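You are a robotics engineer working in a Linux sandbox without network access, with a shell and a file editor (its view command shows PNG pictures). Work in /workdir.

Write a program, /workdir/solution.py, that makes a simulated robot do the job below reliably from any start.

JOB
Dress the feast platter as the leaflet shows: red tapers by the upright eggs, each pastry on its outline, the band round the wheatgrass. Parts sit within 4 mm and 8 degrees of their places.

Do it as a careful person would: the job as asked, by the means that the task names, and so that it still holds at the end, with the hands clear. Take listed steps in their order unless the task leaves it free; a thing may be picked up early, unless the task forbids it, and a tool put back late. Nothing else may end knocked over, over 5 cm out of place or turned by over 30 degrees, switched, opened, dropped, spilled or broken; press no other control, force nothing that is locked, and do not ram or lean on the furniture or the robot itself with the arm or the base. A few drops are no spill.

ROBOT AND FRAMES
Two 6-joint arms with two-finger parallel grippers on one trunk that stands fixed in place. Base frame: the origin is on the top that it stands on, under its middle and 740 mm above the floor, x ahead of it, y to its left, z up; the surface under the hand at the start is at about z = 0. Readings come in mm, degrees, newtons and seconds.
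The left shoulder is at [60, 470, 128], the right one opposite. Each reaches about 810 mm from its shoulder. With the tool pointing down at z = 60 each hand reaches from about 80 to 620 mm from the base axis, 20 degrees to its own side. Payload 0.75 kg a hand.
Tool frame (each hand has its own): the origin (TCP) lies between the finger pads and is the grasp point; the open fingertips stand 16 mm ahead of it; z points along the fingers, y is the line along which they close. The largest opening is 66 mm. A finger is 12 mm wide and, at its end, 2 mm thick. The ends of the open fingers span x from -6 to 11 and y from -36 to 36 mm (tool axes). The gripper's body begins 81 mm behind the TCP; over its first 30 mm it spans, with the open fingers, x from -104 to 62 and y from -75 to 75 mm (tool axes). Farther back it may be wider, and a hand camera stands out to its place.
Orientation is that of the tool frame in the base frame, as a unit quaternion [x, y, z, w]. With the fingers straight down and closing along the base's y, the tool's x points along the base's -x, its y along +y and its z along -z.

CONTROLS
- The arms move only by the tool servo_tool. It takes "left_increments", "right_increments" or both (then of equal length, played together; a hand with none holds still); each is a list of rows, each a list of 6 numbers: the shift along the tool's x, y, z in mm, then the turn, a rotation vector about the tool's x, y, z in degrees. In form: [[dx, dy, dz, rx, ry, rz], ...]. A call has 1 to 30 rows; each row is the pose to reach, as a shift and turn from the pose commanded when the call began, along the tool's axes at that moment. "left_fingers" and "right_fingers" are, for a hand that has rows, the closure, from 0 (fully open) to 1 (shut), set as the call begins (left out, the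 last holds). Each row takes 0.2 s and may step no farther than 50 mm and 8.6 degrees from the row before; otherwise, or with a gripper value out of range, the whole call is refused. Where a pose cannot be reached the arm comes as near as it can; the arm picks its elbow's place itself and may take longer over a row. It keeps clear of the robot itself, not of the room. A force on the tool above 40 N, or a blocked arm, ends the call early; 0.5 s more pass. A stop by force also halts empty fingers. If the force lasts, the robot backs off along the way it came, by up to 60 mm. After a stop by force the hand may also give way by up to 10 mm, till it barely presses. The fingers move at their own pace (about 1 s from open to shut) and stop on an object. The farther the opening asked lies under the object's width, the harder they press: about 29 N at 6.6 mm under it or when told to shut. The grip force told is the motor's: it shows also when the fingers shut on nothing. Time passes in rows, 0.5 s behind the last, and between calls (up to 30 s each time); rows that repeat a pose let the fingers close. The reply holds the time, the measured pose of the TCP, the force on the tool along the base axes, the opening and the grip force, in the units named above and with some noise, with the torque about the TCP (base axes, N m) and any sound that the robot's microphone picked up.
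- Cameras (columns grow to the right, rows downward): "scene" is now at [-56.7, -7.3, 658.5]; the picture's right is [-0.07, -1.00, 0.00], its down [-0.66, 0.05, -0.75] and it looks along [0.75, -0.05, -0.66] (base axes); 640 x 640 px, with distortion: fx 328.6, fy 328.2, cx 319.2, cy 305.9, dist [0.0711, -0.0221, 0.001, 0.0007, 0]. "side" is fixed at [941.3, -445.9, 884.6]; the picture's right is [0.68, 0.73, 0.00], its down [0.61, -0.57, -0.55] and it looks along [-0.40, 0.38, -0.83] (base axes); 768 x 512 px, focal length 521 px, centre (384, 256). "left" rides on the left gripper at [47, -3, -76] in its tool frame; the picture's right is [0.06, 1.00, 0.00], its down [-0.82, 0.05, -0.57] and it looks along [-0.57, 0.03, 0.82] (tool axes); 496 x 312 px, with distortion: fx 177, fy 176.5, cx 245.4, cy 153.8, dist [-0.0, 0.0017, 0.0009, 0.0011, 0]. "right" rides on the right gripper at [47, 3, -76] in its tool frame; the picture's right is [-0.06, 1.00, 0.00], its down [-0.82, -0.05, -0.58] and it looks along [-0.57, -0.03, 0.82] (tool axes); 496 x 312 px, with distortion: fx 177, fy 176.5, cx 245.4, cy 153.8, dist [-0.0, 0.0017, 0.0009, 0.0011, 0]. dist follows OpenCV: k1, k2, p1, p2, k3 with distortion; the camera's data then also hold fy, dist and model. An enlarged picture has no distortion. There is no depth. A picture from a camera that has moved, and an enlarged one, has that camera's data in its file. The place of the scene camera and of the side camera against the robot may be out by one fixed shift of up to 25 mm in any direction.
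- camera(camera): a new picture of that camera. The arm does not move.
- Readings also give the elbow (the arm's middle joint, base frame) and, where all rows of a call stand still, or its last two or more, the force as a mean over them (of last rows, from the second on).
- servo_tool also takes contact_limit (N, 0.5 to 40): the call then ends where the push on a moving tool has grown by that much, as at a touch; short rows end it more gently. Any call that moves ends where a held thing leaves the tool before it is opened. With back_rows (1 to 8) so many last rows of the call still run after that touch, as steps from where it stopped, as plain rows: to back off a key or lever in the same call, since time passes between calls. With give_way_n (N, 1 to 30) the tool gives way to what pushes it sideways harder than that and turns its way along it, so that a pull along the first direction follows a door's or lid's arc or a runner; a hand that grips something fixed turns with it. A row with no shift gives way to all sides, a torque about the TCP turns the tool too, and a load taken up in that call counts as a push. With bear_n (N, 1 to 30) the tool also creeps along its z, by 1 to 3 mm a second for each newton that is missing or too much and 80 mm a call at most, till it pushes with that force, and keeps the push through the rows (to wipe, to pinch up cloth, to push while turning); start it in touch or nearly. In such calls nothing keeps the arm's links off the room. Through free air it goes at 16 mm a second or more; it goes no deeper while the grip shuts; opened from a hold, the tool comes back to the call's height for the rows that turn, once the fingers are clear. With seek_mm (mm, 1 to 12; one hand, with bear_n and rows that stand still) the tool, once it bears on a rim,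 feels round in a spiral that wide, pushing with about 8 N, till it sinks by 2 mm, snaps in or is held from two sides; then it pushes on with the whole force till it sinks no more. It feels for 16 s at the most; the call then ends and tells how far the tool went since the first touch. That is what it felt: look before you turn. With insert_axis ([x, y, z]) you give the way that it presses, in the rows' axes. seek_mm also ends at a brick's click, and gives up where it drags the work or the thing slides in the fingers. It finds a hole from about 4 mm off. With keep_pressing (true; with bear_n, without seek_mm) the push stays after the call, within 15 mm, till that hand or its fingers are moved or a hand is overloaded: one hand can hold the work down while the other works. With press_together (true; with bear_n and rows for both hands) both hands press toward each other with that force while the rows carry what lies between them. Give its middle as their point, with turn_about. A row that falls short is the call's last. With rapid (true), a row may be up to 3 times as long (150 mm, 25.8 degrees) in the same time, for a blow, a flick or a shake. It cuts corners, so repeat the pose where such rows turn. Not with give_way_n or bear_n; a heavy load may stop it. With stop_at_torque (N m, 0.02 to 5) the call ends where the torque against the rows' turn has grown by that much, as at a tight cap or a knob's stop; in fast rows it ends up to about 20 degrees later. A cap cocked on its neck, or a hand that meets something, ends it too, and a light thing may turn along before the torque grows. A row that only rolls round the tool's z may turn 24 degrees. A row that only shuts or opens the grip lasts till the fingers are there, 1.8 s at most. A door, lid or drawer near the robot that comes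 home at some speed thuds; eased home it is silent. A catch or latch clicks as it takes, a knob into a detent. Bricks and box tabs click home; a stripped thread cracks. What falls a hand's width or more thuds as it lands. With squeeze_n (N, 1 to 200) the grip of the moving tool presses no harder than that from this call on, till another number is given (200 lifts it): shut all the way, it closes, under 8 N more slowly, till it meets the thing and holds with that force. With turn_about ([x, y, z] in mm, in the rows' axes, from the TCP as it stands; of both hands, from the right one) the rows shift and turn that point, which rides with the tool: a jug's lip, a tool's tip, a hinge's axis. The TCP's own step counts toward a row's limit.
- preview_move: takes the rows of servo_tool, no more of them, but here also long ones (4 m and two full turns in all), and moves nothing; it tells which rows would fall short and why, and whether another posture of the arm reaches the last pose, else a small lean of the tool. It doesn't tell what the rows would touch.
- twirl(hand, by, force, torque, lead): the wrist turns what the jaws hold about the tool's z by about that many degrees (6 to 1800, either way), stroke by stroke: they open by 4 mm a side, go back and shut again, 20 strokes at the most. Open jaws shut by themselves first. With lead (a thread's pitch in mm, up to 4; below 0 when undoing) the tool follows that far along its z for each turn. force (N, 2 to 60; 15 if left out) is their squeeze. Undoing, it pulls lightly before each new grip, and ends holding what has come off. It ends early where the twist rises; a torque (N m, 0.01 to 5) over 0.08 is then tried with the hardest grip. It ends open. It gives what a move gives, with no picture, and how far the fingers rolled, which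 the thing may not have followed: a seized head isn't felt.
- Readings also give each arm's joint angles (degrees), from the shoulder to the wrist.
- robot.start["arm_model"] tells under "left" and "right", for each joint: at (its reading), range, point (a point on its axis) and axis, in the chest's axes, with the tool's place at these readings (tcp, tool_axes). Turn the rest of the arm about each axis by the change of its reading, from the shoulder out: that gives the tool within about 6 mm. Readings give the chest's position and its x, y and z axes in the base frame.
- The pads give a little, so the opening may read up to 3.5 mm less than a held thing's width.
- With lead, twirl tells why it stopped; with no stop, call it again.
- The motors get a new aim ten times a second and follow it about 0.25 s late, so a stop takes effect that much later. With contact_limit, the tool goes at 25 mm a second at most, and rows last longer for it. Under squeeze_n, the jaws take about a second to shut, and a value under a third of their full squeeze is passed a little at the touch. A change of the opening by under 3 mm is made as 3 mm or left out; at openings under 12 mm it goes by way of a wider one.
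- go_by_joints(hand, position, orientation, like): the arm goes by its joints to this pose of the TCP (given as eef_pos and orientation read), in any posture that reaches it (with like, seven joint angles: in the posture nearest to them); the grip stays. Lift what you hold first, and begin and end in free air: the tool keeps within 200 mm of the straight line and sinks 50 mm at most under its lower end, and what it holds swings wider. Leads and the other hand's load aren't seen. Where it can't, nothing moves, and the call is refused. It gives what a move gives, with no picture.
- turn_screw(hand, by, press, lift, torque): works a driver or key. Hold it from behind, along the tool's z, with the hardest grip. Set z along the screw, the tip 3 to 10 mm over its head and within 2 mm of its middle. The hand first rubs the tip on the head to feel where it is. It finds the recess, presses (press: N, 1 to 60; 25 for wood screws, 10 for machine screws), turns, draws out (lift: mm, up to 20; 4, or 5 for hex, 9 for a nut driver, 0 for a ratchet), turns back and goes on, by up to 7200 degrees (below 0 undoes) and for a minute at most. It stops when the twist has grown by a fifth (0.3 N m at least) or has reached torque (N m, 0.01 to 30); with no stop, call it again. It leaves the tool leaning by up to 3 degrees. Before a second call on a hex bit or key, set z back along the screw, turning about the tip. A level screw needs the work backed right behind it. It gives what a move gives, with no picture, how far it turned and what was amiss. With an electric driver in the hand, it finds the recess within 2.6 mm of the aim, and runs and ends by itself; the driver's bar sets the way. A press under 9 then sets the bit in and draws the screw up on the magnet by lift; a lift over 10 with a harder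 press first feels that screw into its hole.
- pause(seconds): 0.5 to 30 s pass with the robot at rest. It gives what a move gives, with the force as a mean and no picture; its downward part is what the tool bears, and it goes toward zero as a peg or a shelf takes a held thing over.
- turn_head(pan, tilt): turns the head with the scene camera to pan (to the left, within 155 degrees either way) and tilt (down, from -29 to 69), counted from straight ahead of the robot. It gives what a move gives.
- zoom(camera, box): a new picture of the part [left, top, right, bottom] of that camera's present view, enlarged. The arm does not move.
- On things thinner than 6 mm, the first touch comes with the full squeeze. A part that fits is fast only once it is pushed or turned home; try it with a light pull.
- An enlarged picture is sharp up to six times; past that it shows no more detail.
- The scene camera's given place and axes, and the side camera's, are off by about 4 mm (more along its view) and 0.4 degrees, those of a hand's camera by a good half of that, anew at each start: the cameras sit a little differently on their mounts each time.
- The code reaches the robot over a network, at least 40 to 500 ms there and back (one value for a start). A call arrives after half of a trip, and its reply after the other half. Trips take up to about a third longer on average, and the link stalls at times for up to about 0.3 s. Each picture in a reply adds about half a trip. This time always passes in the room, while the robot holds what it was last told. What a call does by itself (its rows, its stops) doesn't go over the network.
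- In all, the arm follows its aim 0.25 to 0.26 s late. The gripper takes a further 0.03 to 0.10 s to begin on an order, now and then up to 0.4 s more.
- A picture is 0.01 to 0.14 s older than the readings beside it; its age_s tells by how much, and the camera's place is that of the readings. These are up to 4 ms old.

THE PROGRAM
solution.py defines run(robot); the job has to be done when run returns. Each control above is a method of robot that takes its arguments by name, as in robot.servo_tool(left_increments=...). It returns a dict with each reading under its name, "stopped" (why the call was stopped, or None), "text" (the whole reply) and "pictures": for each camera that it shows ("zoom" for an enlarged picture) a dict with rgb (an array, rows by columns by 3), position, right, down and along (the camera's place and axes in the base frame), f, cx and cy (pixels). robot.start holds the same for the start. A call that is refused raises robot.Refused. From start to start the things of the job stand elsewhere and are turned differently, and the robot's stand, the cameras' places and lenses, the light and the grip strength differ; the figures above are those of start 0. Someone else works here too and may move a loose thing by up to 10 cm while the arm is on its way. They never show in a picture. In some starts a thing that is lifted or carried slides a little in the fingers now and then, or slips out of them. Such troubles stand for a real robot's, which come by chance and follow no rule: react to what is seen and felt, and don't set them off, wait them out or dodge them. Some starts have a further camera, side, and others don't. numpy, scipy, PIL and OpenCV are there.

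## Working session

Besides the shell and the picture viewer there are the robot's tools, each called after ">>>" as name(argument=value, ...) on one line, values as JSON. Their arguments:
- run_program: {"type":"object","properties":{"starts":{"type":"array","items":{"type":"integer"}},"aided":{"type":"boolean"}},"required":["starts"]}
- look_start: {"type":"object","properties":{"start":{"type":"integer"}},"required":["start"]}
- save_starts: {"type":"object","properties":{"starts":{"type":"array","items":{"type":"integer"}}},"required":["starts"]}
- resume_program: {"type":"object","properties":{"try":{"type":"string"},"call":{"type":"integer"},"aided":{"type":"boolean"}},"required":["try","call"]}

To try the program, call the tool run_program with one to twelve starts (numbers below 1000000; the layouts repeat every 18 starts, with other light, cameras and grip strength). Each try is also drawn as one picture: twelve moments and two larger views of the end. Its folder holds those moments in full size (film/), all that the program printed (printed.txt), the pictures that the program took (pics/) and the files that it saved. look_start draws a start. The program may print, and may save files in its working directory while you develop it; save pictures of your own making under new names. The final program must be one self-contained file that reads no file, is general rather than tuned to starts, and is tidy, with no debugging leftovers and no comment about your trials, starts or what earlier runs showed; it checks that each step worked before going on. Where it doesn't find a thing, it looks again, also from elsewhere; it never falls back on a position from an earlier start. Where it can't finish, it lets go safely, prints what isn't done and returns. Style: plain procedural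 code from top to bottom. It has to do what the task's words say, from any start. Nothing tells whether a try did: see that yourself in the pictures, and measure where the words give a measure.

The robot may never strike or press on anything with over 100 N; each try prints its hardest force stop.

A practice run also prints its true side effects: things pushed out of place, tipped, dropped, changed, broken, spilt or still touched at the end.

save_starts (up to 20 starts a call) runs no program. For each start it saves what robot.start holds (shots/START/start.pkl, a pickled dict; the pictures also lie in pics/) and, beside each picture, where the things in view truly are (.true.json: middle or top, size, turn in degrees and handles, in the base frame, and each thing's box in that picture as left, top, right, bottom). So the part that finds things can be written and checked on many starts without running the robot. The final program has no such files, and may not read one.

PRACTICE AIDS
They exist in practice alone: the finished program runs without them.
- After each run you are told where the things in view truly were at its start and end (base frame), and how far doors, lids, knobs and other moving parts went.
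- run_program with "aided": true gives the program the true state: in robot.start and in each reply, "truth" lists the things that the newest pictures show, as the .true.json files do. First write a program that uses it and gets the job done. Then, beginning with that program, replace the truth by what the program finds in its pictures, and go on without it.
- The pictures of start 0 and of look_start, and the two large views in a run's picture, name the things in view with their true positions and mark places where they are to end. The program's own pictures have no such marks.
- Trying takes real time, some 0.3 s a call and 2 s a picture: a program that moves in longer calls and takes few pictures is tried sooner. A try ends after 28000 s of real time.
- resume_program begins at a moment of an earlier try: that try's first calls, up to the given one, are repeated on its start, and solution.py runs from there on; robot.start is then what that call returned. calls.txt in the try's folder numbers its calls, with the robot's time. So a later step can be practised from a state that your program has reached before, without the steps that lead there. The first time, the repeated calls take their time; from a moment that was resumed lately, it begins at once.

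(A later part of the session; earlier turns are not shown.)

```bash
cd /workdir && wc -l src/*.py && ls dev && ls runs | tail -30
```

```text
   293 src/p1_base.py
   203 src/p2_see.py
   221 src/p3a_models.py
   209 src/p3b_fit.py
   409 src/p3c_world.py
   157 src/p4_move.py
    83 src/p5_calib.py
   257 src/p6_plan.py
   399 src/p7_act.py
  2231 total
base.py
brief.sh
camstats.py
collect1.py
ctx.sh
ed.py
errfit.py
evalrun.py
expA.py
expB.py
expC.py
hook_collect.py
hook_drop.py
hook_far.py
hook_log.py
hook_settle.py
hook_short.py
hook_skew.py
hook_survey.py
hook_wedge.py
layouts.py
lib.py
lint.py
modes.py
ov.py
plot.py
recs.py
seg.sh
shape.py
slips.py
strokes.py
t_bias.py
t_calib.py
t_calib2.py
t_calib3.py
t_cast.py
t_far.py
t_first.py
t_held.py
t_inspect.py
t_margin.py
t_nudge.py
t_plan.py
t_push.py
t_recheck.py
t_rim.py
t_route.py
t_search.py
t_survey.py
takes.py
viz.py
worlds.pkl
worlds18.pkl
024_start100
024_start118
024_start136
024_start28
024_start46
024_start64
025_start360
025_start361
025_start363
025_start367
025_start369
025_start370
025_start371
025_start373
025_start374
025_start375
025_start376
025_start377
031_start1005
031_start1008
031_start1014
031_start1020
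031_start1024
031_start1028
031_start1043
031_start1054
031_start1070
031_start1084
031_start1085
031_start377
```

```bash
cd /workdir && cat src/p1_base.py src/p2_see.py src/p3a_models.py
```

```text
"""Dress the feast platter: wheatgrass, band, tapers, eggs, pakhlava, shekerbura.

Neither arm reaches the far side of the platter, so both hands turn it by its rim
between placements and turn it back at the end. Units are mm and degrees.
"""
import itertools

import cv2
import numpy as np
from numpy.lib.stride_tricks import sliding_window_view
from scipy.spatial import ConvexHull
from scipy.spatial.transform import Rotation

inv, norm = np.linalg.inv, np.linalg.norm
HANDS = ("left", "right")
ARM = {}
LENS = {}
WORLD = {}


class Trouble(Exception):
    """A step did not work."""


# ---------------------------------------------------------------- geometry

def frame(position=(0, 0, 0), rotation=np.eye(3)):
    position, rotation = np.asarray(position, float), np.asarray(rotation, float)
    pose = np.zeros(np.broadcast_shapes(position.shape[:-1], rotation.shape[:-2]) + (4, 4))
    pose[..., :3, :3], pose[..., :3, 3], pose[..., 3, 3] = rotation, position, 1
    return pose


def turn(axis, angle):
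    angle = np.radians(angle)
    k = "xyz".index(axis)
    i, j = (k + 1) % 3, (k + 2) % 3
    pose = np.zeros(np.shape(angle) + (4, 4))
    pose[..., k, k] = pose[..., 3, 3] = 1
    pose[..., i, i] = pose[..., j, j] = np.cos(angle)
    pose[..., j, i], pose[..., i, j] = np.sin(angle), -np.sin(angle)
    return pose


def shift(x=0.0, y=0.0, z=0.0):
    return frame(np.stack(np.broadcast_arrays(x, y, z), -1))


def to_row(pose):
    return np.r_[pose[:3, 3], Rotation.from_matrix(pose[:3, :3]).as_rotvec(degrees=True)]


def from_row(row):
    return frame(row[:3], Rotation.from_rotvec(row[3:], degrees=True).as_matrix())


def apply(pose, points):
    return np.asarray(points, float) @ pose[:3, :3].T + pose[:3, 3]


def unit(vectors):
    return vectors / np.maximum(norm(vectors, axis=-1, keepdims=True), 1e-9)


def wrap(angle, period=360):
    return (angle + period / 2) % period - period / 2


def heading(vector):
    return np.degrees(np.arctan2(vector[..., 1], vector[..., 0]))


def angle_between(a, b):
    return np.degrees(np.arccos(np.clip(np.sum(unit(np.asarray(a)) * unit(np.asarray(b)), -1), -1, 1)))


def circle(radius, height, count):
    angles = np.arange(count) * 2 * np.pi / count
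    return np.c_[radius * np.cos(angles), radius * np.sin(angles), np.full(count, float(height))]


def jacobian(function, count, step=1e-3):
    value = function(np.zeros(count))
    return value, np.array([(function(step * e) - value) / step for e in np.eye(count)]).T


def pointing_down(position, yaw=0.0, lean=0.0, azimuth=0.0):
    """Tool pose whose fingers point down, tipped by lean towards the azimuth."""
    return (frame(position) @ turn("z", azimuth) @ turn("y", -np.asarray(lean))
            @ turn("z", np.subtract(yaw, azimuth)) @ turn("y", 180))


# ---------------------------------------------------------------- the arms' kinematics

SIDE = {"left": -1.0, "right": 1.0}
SHOULDER = {"left": np.array([60.0, 470, 128]), "right": np.array([60.0, -470, 128])}
UPPER_ARM, FOREARM, HAND_LENGTH = np.hypot(60, 300), 300.0, 199.7
ELBOW_SET = np.degrees(np.arctan2(60, 300))
JOINT_LOW = np.array([-120, -60, 26, -125, 12, -168])
JOINT_HIGH = np.array([120, 67, 150, 125, 122, 168])


def links(hand, q):
    """Frames of the six joints and of the tool, as the robot reckons them."""
    side, q = SIDE[hand], np.asarray(q)
    steps = (frame(SHOULDER[hand]) @ turn("z", side * q[..., 0]), turn("y", q[..., 1]),
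             shift(60, 0, 300) @ turn("y", q[..., 2]), turn("z", side * q[..., 3]),
             shift(z=FOREARM) @ turn("y", q[..., 4]), turn("z", side * q[..., 5]), shift(z=HAND_LENGTH))
    return list(itertools.accumulate(steps, np.matmul))


def link_angles(hand, pose):
    """The inverse of links; out of reach the elbow comes out straight."""
    side = SIDE[hand]
    wrist = pose[..., :3, 3] - HAND_LENGTH * pose[..., :3, 2] - SHOULDER[hand]
    azimuth, span = heading(wrist), np.minimum(norm(wrist, axis=-1), UPPER_ARM + FOREARM - 1e-6)
    bend = np.degrees(np.arccos((span ** 2 - UPPER_ARM ** 2 - FOREARM ** 2) / (2 * UPPER_ARM * FOREARM)))
    inner = np.degrees(np.arccos((span ** 2 + UPPER_ARM ** 2 - FOREARM ** 2) / (2 * UPPER_ARM * span)))
    upper = angle_between(wrist, [0, 0, 1]) - inner
    rest = turn("y", -upper - bend) @ turn("z", -azimuth) @ pose
    return np.stack([side * azimuth, upper - ELBOW_SET, bend + ELBOW_SET, side * heading(rest[..., :, 2]),
                     np.degrees(np.arccos(np.clip(rest[..., 2, 2], -1, 1))),
                     side * np.degrees(np.arctan2(rest[..., 2, 1], -rest[..., 2, 0]))], -1)


def tool_at(hand, q):
    """Where the tool truly is at these joint readings."""
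    return ARM[hand]["base"] @ links(hand, q + ARM[hand]["offsets"])[-1]


def joints_for(hand, pose):
    return link_angles(hand, inv(ARM[hand]["base"]) @ pose) - ARM[hand]["offsets"]


def joint_margin(hand, q):
    """How many degrees the posture is inside the range that is worked in."""
    straight = q[..., 2] + ARM[hand]["offsets"][2] - JOINT_LOW[2] + 3
    return np.minimum(np.minimum(q - JOINT_LOW, JOINT_HIGH - q).min(-1), straight)


def allowed(q):
    """The nearest posture that keeps off the joints' stops."""
    return np.clip(q, JOINT_LOW - [20, 20, 12, 20, 7, 4], JOINT_HIGH + [20, 2, 20, 20, 2.5, 4])


def tool(hand):
    return tool_at(hand, ARM[hand]["q"])


# ---------------------------------------------------------------- moving soft joints

FRICTION = np.array([0.15, 0.78, 0.43, 0.2, 0.17, 0.14])
SAG = np.array([0, 1.15, 0.3, 0.55, 0.22, 0])


def reading_pose(reply, hand):
    return frame(reply[hand + "_eef_pos"], Rotation.from_quat(reply[hand + "_orientation"]).as_matrix())


def note(reply):
    for hand in HANDS:
        ARM[hand].update(q=link_angles(hand, reading_pose(reply, hand)), gap=reply[hand + "_finger_gap"],
                         angles=np.delete(reply[hand + "_joint angles"], 2))
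    return reply


def lag_terms(hand, q, way):
    """Per joint: a constant, its share of the weight and its direction of travel."""
    parts = links(hand, q)
    weights = {1: ((20, 0, 206), 0.8), 2: ((0, 0, 170), 0.8), 5: ((-15, 0, 55), 0.85)}
    load = np.zeros(6)
    for joint, axis in ((1, parts[1][:3, 1]), (2, parts[2][:3, 1]), (3, SIDE[hand] * parts[3][:3, 2]),
                        (4, parts[4][:3, 1])):
        for link, (centre, mass) in weights.items():
            if link >= joint:
                lever = apply(parts[link], centre) - parts[joint][:3, 3]
                load[joint] += np.cross(lever, [0, 0, -mass]) @ axis
    return np.c_[np.ones(6), load / [1, 850, 400, 50, 50, 1], way]


def learn_lag(hand, aim, way):
    """Update the model of how far each joint comes to rest from its command."""
    arm = ARM[hand]
    terms = lag_terms(hand, arm["q"], way)
    for j in np.nonzero(way)[0]:
        surprise = aim[j] - arm["q"][j] - terms[j] @ arm["lag"][j]
        spread = arm["lag_spread"][j] + np.diag([0.015, 0.005, 0.005]) ** 2
        gain = spread @ terms[j] / (terms[j] @ spread @ terms[j] + (0.1 + 0.3 * FRICTION[j]) ** 2)
        arm["lag"][j] += gain * np.clip(surprise, -1, 1)
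        arm["lag_spread"][j] = spread - np.outer(gain, terms[j] @ spread)


def anchor(robot, hand):
    """Tell the arm a pose outright, so that later increments count from a known command."""
    arm = ARM[hand]
    arm["sent"] = links(hand, arm["q"] + np.sum(lag_terms(hand, arm["q"], np.zeros(6)) * arm["lag"], 1))[-1]
    note(robot.go_by_joints(hand=hand, position=arm["sent"][:3, 3].tolist(),
                            orientation=Rotation.from_matrix(arm["sent"][:3, :3]).as_quat().tolist(),
                            like=np.insert(arm["angles"], 2, 0).tolist()))


def commands(hand, path):
    """Poses to command so that the joints follow the path in spite of sag and friction."""
    arm = ARM[hand]
    rest, way, poses = arm["q"].copy(), np.zeros(6), []
    for q in path:
        moving = np.abs(q - rest) > 0.04
        way, rest = np.where(moving, np.sign(q - rest), way), np.where(moving, q, rest)
        aim = q + np.sum(lag_terms(hand, q, way) * arm["lag"], 1)
        poses.append(links(hand, allowed(aim))[-1])
    travelled = np.abs(path[-1] - [arm["q"], *path][max(0, len(path) - 4)]) > 0.5
    return poses, aim, way * travelled


def send(robot, poses, **options):
    """Command a list of poses for each hand, together; returns why it stopped, if it did."""
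    rows = {hand: [ARM[hand]["sent"]] for hand in poses}
    for k in range(max(map(len, poses.values())) + 1):
        steps = {hand: to_row(inv(rows[hand][-1]) @ poses[hand][min(k, len(poses[hand]) - 1)]) for hand in poses}
        pieces = 1 + int(max(max(norm(step[:3]) / 48, norm(step[3:]) / 8.4) for step in steps.values()))
        for hand in poses:
            rows[hand] += [rows[hand][-1] @ from_row(steps[hand] * (n + 1) / pieces) for n in range(pieces)]
    for first in range(1, len(rows[hand]), 30):
        batch = {hand: rows[hand][first:first + 30] for hand in poses}
        reply = note(robot.servo_tool(**options, **{
            hand + "_increments": [to_row(inv(ARM[hand]["sent"]) @ pose).tolist() for pose in batch[hand]]
            for hand in poses}))
        for hand in poses:
            ARM[hand]["sent"] = reading_pose(reply, hand) if reply["stopped"] else batch[hand][-1]
        if reply["stopped"]:
            return reply["stopped"]
        for hand in poses:
            if np.abs(link_angles(hand, ARM[hand]["sent"]) - ARM[hand]["q"])[:3].max() > 7:
                anchor(robot, hand)
                return "the arm fell short"
    return None


def drive(robot, paths, free=True, **options):
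    """Follow a list of joint postures with each hand; returns why it stopped, if it did."""
    plans = {hand: commands(hand, path) for hand, path in paths.items()}
    stopped = send(robot, {hand: plans[hand][0] for hand in paths}, **options)
    if free and not stopped:
        for hand in paths:
            learn_lag(hand, *plans[hand][1:])
    return stopped


def line(hand, start, end, pace, spin=5.0):
    """Joint postures along a straight move, at most pace mm and spin degrees a row."""
    step = to_row(inv(start) @ end)
    count = 1 + int(max(norm(step[:3]) / pace, norm(step[3:]) / spin))
    return [allowed(joints_for(hand, start @ from_row(step * (k + 1) / count))) for k in range(count)]


def settle(robot, hand, pose, point=(0, 0, 0), sideways=0.8, upright=1.3, tries=5):
    """Trim the tool till a point on it is where the pose puts it; returns the error that is left.

    Small errors are taken up by elbow and wrist, which stick less than the shoulder.
    """
    arm = ARM[hand]
    for count in range(tries + 1):
        def misfit(change):
            now = tool_at(hand, arm["q"] + change)
            return np.r_[apply(now, point) - apply(pose, point), to_row(inv(pose) @ now)[3:] * [0.3, 0.3, 1]]
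        error, slope = jacobian(misfit, 6)
        blocked = count > 2 and norm(error[:3]) > 9
        there = norm(error[:2]) < sideways and abs(error[2]) < upright and norm(error[3:]) < 1
        if count == tries or blocked or there:
            return error[:3]
        used = np.arange(6) >= (0 if norm(error[:3]) > 5 or norm(error[3:5]) > 0.6 else 2)
        change = np.zeros(6)
        change[used] = -np.linalg.lstsq(slope[:, used], error, rcond=None)[0]
        way = np.sign(change) * (np.abs(change) > 0.05)
        middle = np.sum(lag_terms(hand, arm["q"], np.zeros(6)) * arm["lag"], 1)
        pull = link_angles(hand, arm["sent"]) - arm["q"] - middle
        friction = np.maximum(arm["lag"][:, 2], FRICTION)
        pull = np.where(way == 0, 0.5 * pull, way * np.clip(way * pull, 0.5 * friction, 1.6 * friction))
        stopped = send(robot, {hand: [links(hand, allowed(arm["q"] + middle + pull + 0.8 * change))[-1]]})
        if stopped:
            raise Trouble(f"the {hand} hand was stopped: {stopped}")


def closure(gap):
    return float(np.clip(1 - gap / 66, 0, 1))


def fingers(robot, gaps, squeeze=None, rows=5):
    """Set the opening of one or both hands while the arms stand still."""
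    options = {} if squeeze is None else {"squeeze_n": squeeze}
    for hand, gap in gaps.items():
        options.update({hand + "_increments": [[0.0] * 6] * rows, hand + "_fingers": closure(gap)})
    return note(robot.servo_tool(**options))["stopped"]


# ---------------------------------------------------------------- pictures

def given_pose(picture):
    axes = np.array([picture["right"], picture["down"], picture["along"]], float).T
    return frame(picture["position"], Rotation.from_matrix(axes).as_matrix())


def camera_pose(camera):
    return WORLD["scene"] if camera == "scene" else tool(camera) @ ARM[camera]["mount"]


def project(view, points):
    local = apply(inv(view["pose"]), points)
    return local[..., :2] / np.maximum(local[..., 2:], 1) * view["f"] + view["centre"]


def rays(view, pixels):
    local = (np.asarray(pixels, float) - view["centre"]) / view["f"]
    return unit(np.concatenate([local, np.ones(local.shape[:-1] + (1,))], -1) @ view["pose"][:3, :3].T)


def at_height(view, pixels, height):
    """The points at that height which the pixels show."""
    ray, eye = rays(view, pixels), view["pose"][:3, 3]
    return eye + ray * (height - eye[2]) / np.minimum(ray[..., 2:], -1e-3)


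def sample(image, pixels):
    """Interpolated values at the pixels, not-a-number outside the picture."""
    flat = pixels.reshape(-1, 2).astype(np.float32) - 0.5
    grid = np.pad(flat, ((0, 1000 - len(flat) % 1000), (0, 0))).reshape(-1, 1000, 2)
    values = cv2.remap(image, grid[..., 0], grid[..., 1], cv2.INTER_LINEAR, borderValue=(np.nan,) * 4)
    return values.reshape((-1,) + image.shape[2:])[:len(flat)].reshape(pixels.shape[:-1] + image.shape[2:])


def look(robot, camera, points=None):
    """An enlarged picture that takes in the given points, or the whole view."""
    lens = LENS[camera]
    size = np.array(lens["rgb"].shape[1::-1], float)
    middle, share = size / 2, 1.0
    if points is not None:
        local = apply(inv(camera_pose(camera)), points)
        flat = np.clip(local[:, :2] / np.maximum(local[:, 2:], 10), -1.6, 1.6)
        k1, k2 = np.asarray(lens.get("dist", (0, 0)))[:2]
        square = np.sum(flat ** 2, 1, keepdims=True)
        pixels = np.clip(flat * (1 + k1 * square + k2 * square ** 2) * lens["f"] + [lens["cx"], lens["cy"]], 0, size)
        share = np.clip(np.max(np.ptp(pixels, axis=0) / size), 1 / 6, 1)
        middle = np.clip((pixels.min(0) + pixels.max(0)) / 2, share * size / 2, size - share * size / 2)
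    window = np.r_[middle - share * size / 2, middle + share * size / 2].round().astype(int).tolist()
    return as_view(camera, robot.zoom(camera=camera, box=window)["pictures"]["zoom"])


def as_view(camera, picture):
    view = dict(camera=camera, image=picture["rgb"].astype(np.float32) * LENS[camera]["gain"], f=picture["f"],
                centre=np.array([picture["cx"], picture["cy"]]), pose=WORLD["scene"], arms=arm_bodies(camera))
< truncated lines 351-427 >
...latter, reach)
        if good.sum() < 12:
            return start, prior[:6, :6], 0
        for _ in range(3):
            def misfit(change):
                wider, blur, shine = bias + change[6:]
                pixels = project(view, apply(platter @ from_row(change[:6]), MARK_POINTS + wider * MARK_NORMALS))
                return (np.sum((pixels - found) * across, 1) + blur + shine * glare)[good]
            error, slope = jacobian(misfit, 9)
            weight = 1 / (0.3 * (1 + (4 * error / reach) ** 2)) ** 2
            information = slope.T @ (slope * weight[:, None]) + prior
            gone = np.r_[to_row(inv(start) @ platter), bias]
            change = -np.linalg.solve(information, slope.T @ (weight * error) + prior @ gone)
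            platter, bias = platter @ from_row(change[:6]), bias + change[6:]
    return platter, inv(inv(information)[:6, :6]), int(np.sum(np.abs(error) < 0.8))


def search_platter(view, centre, half, yaws):
    """The platter's rough pose, by matching its pattern over a wide area."""
    image = np.nan_to_num(top_view(view, centre, half + 180, FLOOR, 3))
    lit, warm = np.float32(image[..., 0] > 45), np.clip(warmth(image), 0.03, 0.55)
    weight = cv2.GaussianBlur(lit, (0, 0), 9) + 1e-3
    flat = lit * (cv2.GaussianBlur(warm * lit, (0, 0), 9) / weight - warm)
    flat /= np.sqrt(cv2.GaussianBlur(flat ** 2, (0, 0), 9) / weight) + 0.05
    best = (-np.inf, None)
    for yaw in yaws:
        pattern = np.zeros((121, 121), np.float32)
        cv2.circle(pattern, (60, 60), 59, 0.4, -1)
        cv2.circle(pattern, (60, 60), 55, -0.4, -1)
        for mark in MARKS:
            cv2.fillPoly(pattern, [np.int32((apply(turn("z", yaw), mark)[:, :2] / 3 + 60) * 16)], 1.0, shift=4)
        _, score, _, at = cv2.minMaxLoc(cv2.matchTemplate(flat, pattern, cv2.TM_CCORR))
        if score > best[0]:
            best = (score, shift(*(np.asarray(centre[:2]) - half + 3 * np.array(at)), FLOOR) @ turn("z", yaw))
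    return best[1]


def best_fit(view, guesses):
    return max((fit_marks(view, guess, [20, 20, 20, 5, 5, 5], (16, 12, 8, 6, 4, 3, 2)) for guess in guesses),
               key=lambda fit: fit[2])


def balance(view, guesses):
    """Set the colour gains of this picture and of its camera so that the outlines come out an even white."""
    casts = np.float32([[1, 1, 1], [0.9, 1, 1.25], [0.85, 1.05, 1.5], [1.1, 1, 0.85]])
    (platter, _, count), cast = max(((best_fit(dict(view, image=view["image"] * cast), guesses), cast)
                                     for cast in casts), key=lambda trial: trial[0][2])
    if count >= 120:
        colours = sample(view["image"], project(view, apply(platter, MARK_POINTS - 5 * MARK_NORMALS)))
        gain = np.float32(200 / np.median(colours[(warmth(colours * cast) < 0.25) & (colours[:, 0] > 60)], 0))
        view["image"], LENS[view["camera"]]["gain"] = view["image"] * gain, LENS[view["camera"]]["gain"] * gain


def level_world(robot):
    """Find the platter and correct the scene camera's pose so that the platter lies level on the table."""
    centre = np.array([510.0, 0])
    for half in (180, 300):
        view = look(robot, "scene", around(centre, half + 150))
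        platter = search_platter(view, centre, half, range(-60, 60, 3))
        view = look(robot, "scene", around(platter[:3, 3], 185))
        balance(view, [platter])
        platter, _, count = fit_marks(view, platter, [10, 10, 20, 1, 1, 3], (16, 10, 6, 3))
        if count > 150:
            break
    else:
        raise Trouble("the platter was not found")
    view = look(robot, "scene", around(platter[:3, 3], 170))
    platter = fit_marks(view, platter, [10, 10, 20, 1, 1, 3], (4, 2, 2))[0]
    level = shift(*platter[:2, 3], FLOOR) @ turn("z", heading(platter[:3, 0]))
    WORLD.update(scene=level @ inv(platter) @ WORLD["scene"], platter=level)


# ---------------------------------------------------------------- what the things look like

def saturation(colours):
    return (colours[..., 0] - colours[..., 2]) / (colours[..., 0] + 12)


def hue(colours):
    """Nought on red and grey, one on yellow."""
    red, green, blue = np.moveaxis(colours, -1, 0)
    return (green - blue) / np.maximum(red - blue, 0.14 * red + 8)


def ramp(values, low, high):
    return np.clip((values - low) / (high - low), 0, 1)


def redness(colours):
    return ramp((colours[..., 0] - 2.6 * colours[..., 1] + 1.6 * colours[..., 2]) / (colours[..., 0] + 20), 0.05, 0.4)


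def not_red(colours):
    return 1 - redness(colours)


def yellowness(colours):
    return ramp(saturation(colours), 0.48, 0.72) * ramp(hue(colours), 0.5, 0.62) * ramp(hue(colours), 1.15, 0.95)


def greenness(colours):
    return ramp((colours[..., 1] - np.maximum(colours[..., 0], colours[..., 2])) / (colours[..., 1] + 8), -0.05, 0.15)


def leafiness(colours):
    """High on grass, half as high on the soil under it."""
    return 0.6 * greenness(colours) + 0.6 * ramp(colours[..., 2], 110, 35)


def whiteness(colours):
    return 1.5 * ramp(np.abs(saturation(colours)), 0.45, 0.08) * ramp(colours[..., 0], 40, 80)


def bakedness(colours):
    return ramp(saturation(colours), 0.42, 0.66) * ramp(hue(colours), 0.1, 0.22) * ramp(hue(colours), 0.72, 0.62)


def glaze(colours):
    orange = ramp(hue(colours), 0.66, 0.56) * ramp(hue(colours), 0.2, 0.3)
    return orange * ramp(colours[..., 0] - colours[..., 2], 50, 140)


def paleness(colours):
    return ramp(saturation(colours), 0.68, 0.42) * ramp(colours[..., 0], 40, 80)


def creaminess(colours):
    return 8 * np.clip(hue(colours), 0.45, 0.8) * (colours[..., 0] > colours[..., 1])


def doughiness(colours):
    return ramp(hue(colours), 0.38, 0.58)


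def darkness(colours):
    return -2.5 * np.log(np.maximum(colours[..., 2], 0) + 10)


def lightness(colours):
    return -darkness(colours)


def copper(colours):
    return ramp(saturation(colours), 0.42, 0.62)


def lathe(profile, count=32):
    return np.vstack([circle(radius, height, count) for radius, height in profile])


def box(xs, ys, zs):
    return np.array(list(itertools.product(xs, ys, zs)), float)


def beads(centres, radius):
    return np.c_[centres, np.full(len(centres), float(radius))]


def part(points, tint, count=None, depth=2.5, normals=None, facing=(0, 0, 1)):
    """A convex body, or with normals a flat mark, whose tint is stronger inside its outline than outside."""
    return dict(points=points, tint=tint, count=count or len(points), depth=depth, normals=normals, facing=facing)


def model(parts, cover, solid=None, skin=(), **facts):
    """Parts are what is seen of a thing, cover is the balls that others keep clear of, solid what hides others.

    Skin lists points inside the thing with the tint that shows there.
    """
    solid = [parts[0]["points"]] if solid is None else solid
    body = np.vstack(solid)
    ways = np.vstack([unit(lathe([(1, -1), (1, 0), (1, 1)], 12)), [[0, 0, -1], [0, 0, 1]]])
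    return dict(parts=parts, balls=np.vstack(cover), body=body, middle=(body.min(0) + body.max(0)) / 2,
                radius=norm(np.ptp(body, axis=0)) / 2, hulls=[np.c_[ways, -(ways @ p.T).max(1)] for p in solid],
                skin=skin, **facts)


def herringbone():
    points, normals = [], []
    for row, slope, count in ((-6, 1, 8), (0, -1, 8), (6, 1, 6)):
        along, across = unit(np.array([[5, 4 * slope, 0], [-4 * slope, 5, 0]]))
        for y, step, side in itertools.product(np.arange(count) * 4 - 2 * count + 2, (-1.7, 1.7), (-1, 1)):
            points.append([row + 0.6, y, 21.4 - 0.03 * row] + step * along + 0.7 * side * across)
            normals.append(side * across)
    return part(np.array(points), darkness, depth=0.65, normals=np.array(normals))


def layers(attitude):
    """The edges of a pakhlava's dark layers, on the sides that this attitude turns up."""
    edges, parts = list(itertools.product(range(-15, 16, 6), enumerate((3.6, 6.5, 9, 11.6, 13.9, 16.6, 19.2)))), []
    normals = np.array([attitude[:3, 2] * (k % 2 * 2 - 1) for _, (k, _) in edges])
    for middle, facing in zip(*edge_points(PRISM[:4], 38)):
        points = [middle + np.cross([0, 0, step], facing) + [0, 0, z] for step, (_, z) in edges]
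        if apply(attitude, facing)[2] > 0:
            parts.append(part(apply(attitude, points), darkness, None, 1.1, normals, apply(attitude, facing)))
    return parts


def fallen_model(sort, attitude, parts, skin, width, tumbles):
    """A pastry that rests on another side than its base, with the turns about x after which it falls upright."""
    body = apply(attitude, KINDS[sort]["body"])
    origin = np.r_[(body.min(0) + body.max(0))[:2] / 2, body[:, 2].min()]
    return model([dict(piece, points=piece["points"] - origin) for piece in parts],
                 [placed_balls(sort, frame(-origin) @ attitude)], [body - origin],
                 [(points - origin, tint) for points, tint in skin],
                 sort=sort, hand="left", width=width, tumbles=tumbles)


def tipped_pakhlava(attitude):
    layered = apply(attitude, np.vstack([PRISM[:4] + [0, 0, 3.6], PRISM[4:]]))
    parts = [part(layered, bakedness, 32), part(apply(attitude, PRISM), creaminess, 32), *layers(attitude)]
    skin = [(box(range(-8, 9, 4), [-height], [17.1]), tint) for height, tint in ((1.7, doughiness), (19.3, bakedness))]
    return fallen_model("pakhlava", attitude, parts, skin, 20.5, [-47])


def upturned_shekerbura(attitude):
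    base = apply(attitude, HALF_DISC * 0.95)
    parts = [part(base, creaminess, 48), part(base, lightness, 48)]
    return fallen_model("shekerbura", attitude, parts, [(base * 0.6, doughiness)], 36, [-116, 116])


def placed_balls(kind, pose):
    return np.c_[apply(pose, KINDS[kind]["balls"][:, :3]), KINDS[kind]["balls"][:, 3]]


def taper_model(tint):
    stick = lathe([(5.8, 0), (5.8, 80.2), (3.1, 87.5)], 16)
    return model([part(stick, tint, 48), part(stick[16:], tint, 24)],
                 [beads(box([0], [0], range(4, 90, 6)), 6.7)],
                 skin=[(box([0], [0], range(22, 80, 5)), tint)], count=3, hand="right", width=12)


LATITUDES = np.radians(np.linspace(-90, 90, 21))
EGG = lathe(zip(20.3 * np.cos(LATITUDES) * (1 - 0.06 * np.sin(LATITUDES)),
                np.maximum(26.3 + 27.6 * np.sin(LATITUDES), 0)), 24)
POT, GRASS = lathe([(23.5, 0), (28.5, 33), (28.5, 35.5)]), lathe([(23.2, 36), (22.5, 89)], 24)
DIAMOND = edge_points(np.array([[33.0, 0, 0], [0, 20, 0], [-33, 0, 0], [0, -20, 0]]), 4.5)[0]
PRISM = np.vstack([[[33, 0, z], [0, 20, z], [-33, 0, z], [0, -20, z]] for z in (0.0, 20.5)])
HALF_DISC = np.array([[35.7 * np.cos(a) - 15, 34.7 * np.sin(a), 0] for a in LATITUDES])
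DOME = apply(turn("y", 1.8), np.vstack([HALF_DISC * scale + [x, 0, z]
                                        for scale, x, z in ((1, 0, 12.2), (0.82, -0.8, 17.7), (0.58, -1, 21.2))]))
CRUST = edge_points(HALF_DISC[::2] * 0.92, 4.5)[0]
SHEET = np.array([[x, y, z] for x, z in ((0, 0), (-144, 263), (-149, 261)) for y in (-210, 210)], float)
STAND = edge_points(np.array([[0.0, -210, 2], [0, 210, 2], [-190, 210, 2], [-190, -210, 2]]), 8)
BOARD_TOP, BOARD_HALF = 10.0, np.array([144.0, 119.0])
BOARD = box(*np.outer(BOARD_HALF, [-1, 1]), [BOARD_TOP])
PLATE = lathe([(161, -FLOOR), (167.7, 12)], 72)
KINDS = {
    "pot": model([part(GRASS, leafiness, 48), part(POT[32:], whiteness, 48), part(POT, whiteness, 32)],
                 [beads(lathe([(19.5, 6), (21, 14), (22.5, 22), (23, 30)], 20), 6),
                  beads(lathe([(12, z) for z in (44, 55, 66, 77, 88)], 8), 12.5)],
                 [POT, lathe([(24, 36), (25.5, 98)])],
                 skin=[(lathe([(12, 58), (12, 72)], 8), greenness)], count=1, hand="right", width=57),
    "band": model([part(lathe([(28.25, 0), (28.25, 17)]), redness, 64, 1.7),
                   *[part(circle(24.8, z, 32), not_red, 24, 1.7) for z in (0, 17)]],
                  [beads(lathe([(24.8, 4), (24.8, 14)], 30), 4)],
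                  skin=[(lathe([(26.5, 5), (26.5, 13)], 16), redness)], count=1, hand="right", width=56.5),
    "red taper": taper_model(redness),
    "yellow taper": taper_model(yellowness),
    "egg": model([part(EGG, redness, 64)], [[[0, 0, 19, 19.5], [0, 0, 25, 21.2], [0, 0, 32, 19.3], [0, 0, 38, 16]]],
                 skin=[(lathe([(12, 26), (10, 38)], 8), redness)], count=3, hand="right", width=42),
    "pakhlava": model([part(PRISM, bakedness, 48), part(PRISM[4:], glaze, 32),
                       part(lathe([(5.2, 21.5), (5.7, 24), (2, 27.5)], 12), paleness, 24)],
                      [beads(np.vstack([DIAMOND * 0.88 + [0, 0, z] for z in (5, 12, 18)]), 2.8), [[0, 0, 16, 12]]],
                      skin=[(DIAMOND * 0.55 + [0, 0, 6], bakedness), (circle(1.5, 24.5, 4), paleness)],
                      count=6, hand="left", width=34.2),
    "shekerbura": model([herringbone(), part(DOME, creaminess, 48)],
                        [beads(np.vstack([CRUST + [0, 0, 5], CRUST + [0, 0, 12], CRUST * 0.7 + [0, 0, 18]]), 3.4),
                         beads(box([1], [-12, 0, 12], [10]), 11)], [np.vstack([HALF_DISC, DOME])],
                        skin=[(CRUST * 0.6 + [0, 0, 7], doughiness)], count=3, hand="left", width=36),
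    "cup": model([], [beads(lathe([(21.5, 6), (21.5, 16.5)], 22), 4)], [lathe([(25, 0), (25, 20)], 12)]),
    "holder": model([], [beads(circle(8, 7.5, 8), 5)], [lathe([(12, 0), (12, 12)], 12)]),
    "ring": model([], [beads(lathe([(20.5, 8), (20.5, 17.5)], 24), 3)], [lathe([(23.5, 0), (23.5, 20)], 12)]),
    "socket": model([], [beads(lathe([(6.5, 7), (6.5, 13)], 8), 3.5)], [lathe([(9.5, 0), (9.5, 16)], 12)]),
    "collar": model([], [beads(circle(26.5, 4, 24), 3.5)], [lathe([(28.5, 0), (28.5, 6.5)], 12)]),
    "platter": model([part(PLATE, copper, 120), part(MARK_POINTS[::2], whiteness, None, 2.5, MARK_NORMALS[::2])],
                     [beads(circle(165, 9.5, 190), 3)], [PLATE * [1, 1, 0]]),
    "board": model([part(BOARD, creaminess, 160, 3), part(BOARD, lightness, 80, 3)], [np.zeros((0, 4))]),
    "leaflet": model([part(STAND[0][STAND[0][:, 0] < -15], whiteness, None, 3, STAND[1][STAND[0][:, 0] < -15])],
                     [beads(box([-146 * t], range(-195, 200, 26), [263 * t]), 20) for t in np.linspace(0.03, 0.96, 12)],
                     [SHEET]),
    "tea things": model([], [beads(box([-150, -110, -70], range(215, 400, 40), [35]), 45),
                             beads(box([-150], range(250, 400, 30), [80]), 40),
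                             beads(box(range(20, 230, 35), range(215, 400, 35), [5]), 32)],
                        [box([-190, -30], [160, 400], [0, 10])]),
}
FALLEN = {"pakhlava on its left side": tipped_pakhlava(turn("x", 90) @ turn("z", 31.2)),
          "pakhlava on its right side": tipped_pakhlava(turn("x", 90) @ turn("z", -31.2)),
          "upturned shekerbura": upturned_shekerbura(turn("x", 180) @ turn("y", -1.8))}
KINDS.update(FALLEN)
LOOSE = ("pot", "red taper", "yellow taper", "band", "egg", "pakhlava", "shekerbura")
PASTRIES = ("pakhlava", "shekerbura", *FALLEN)
```

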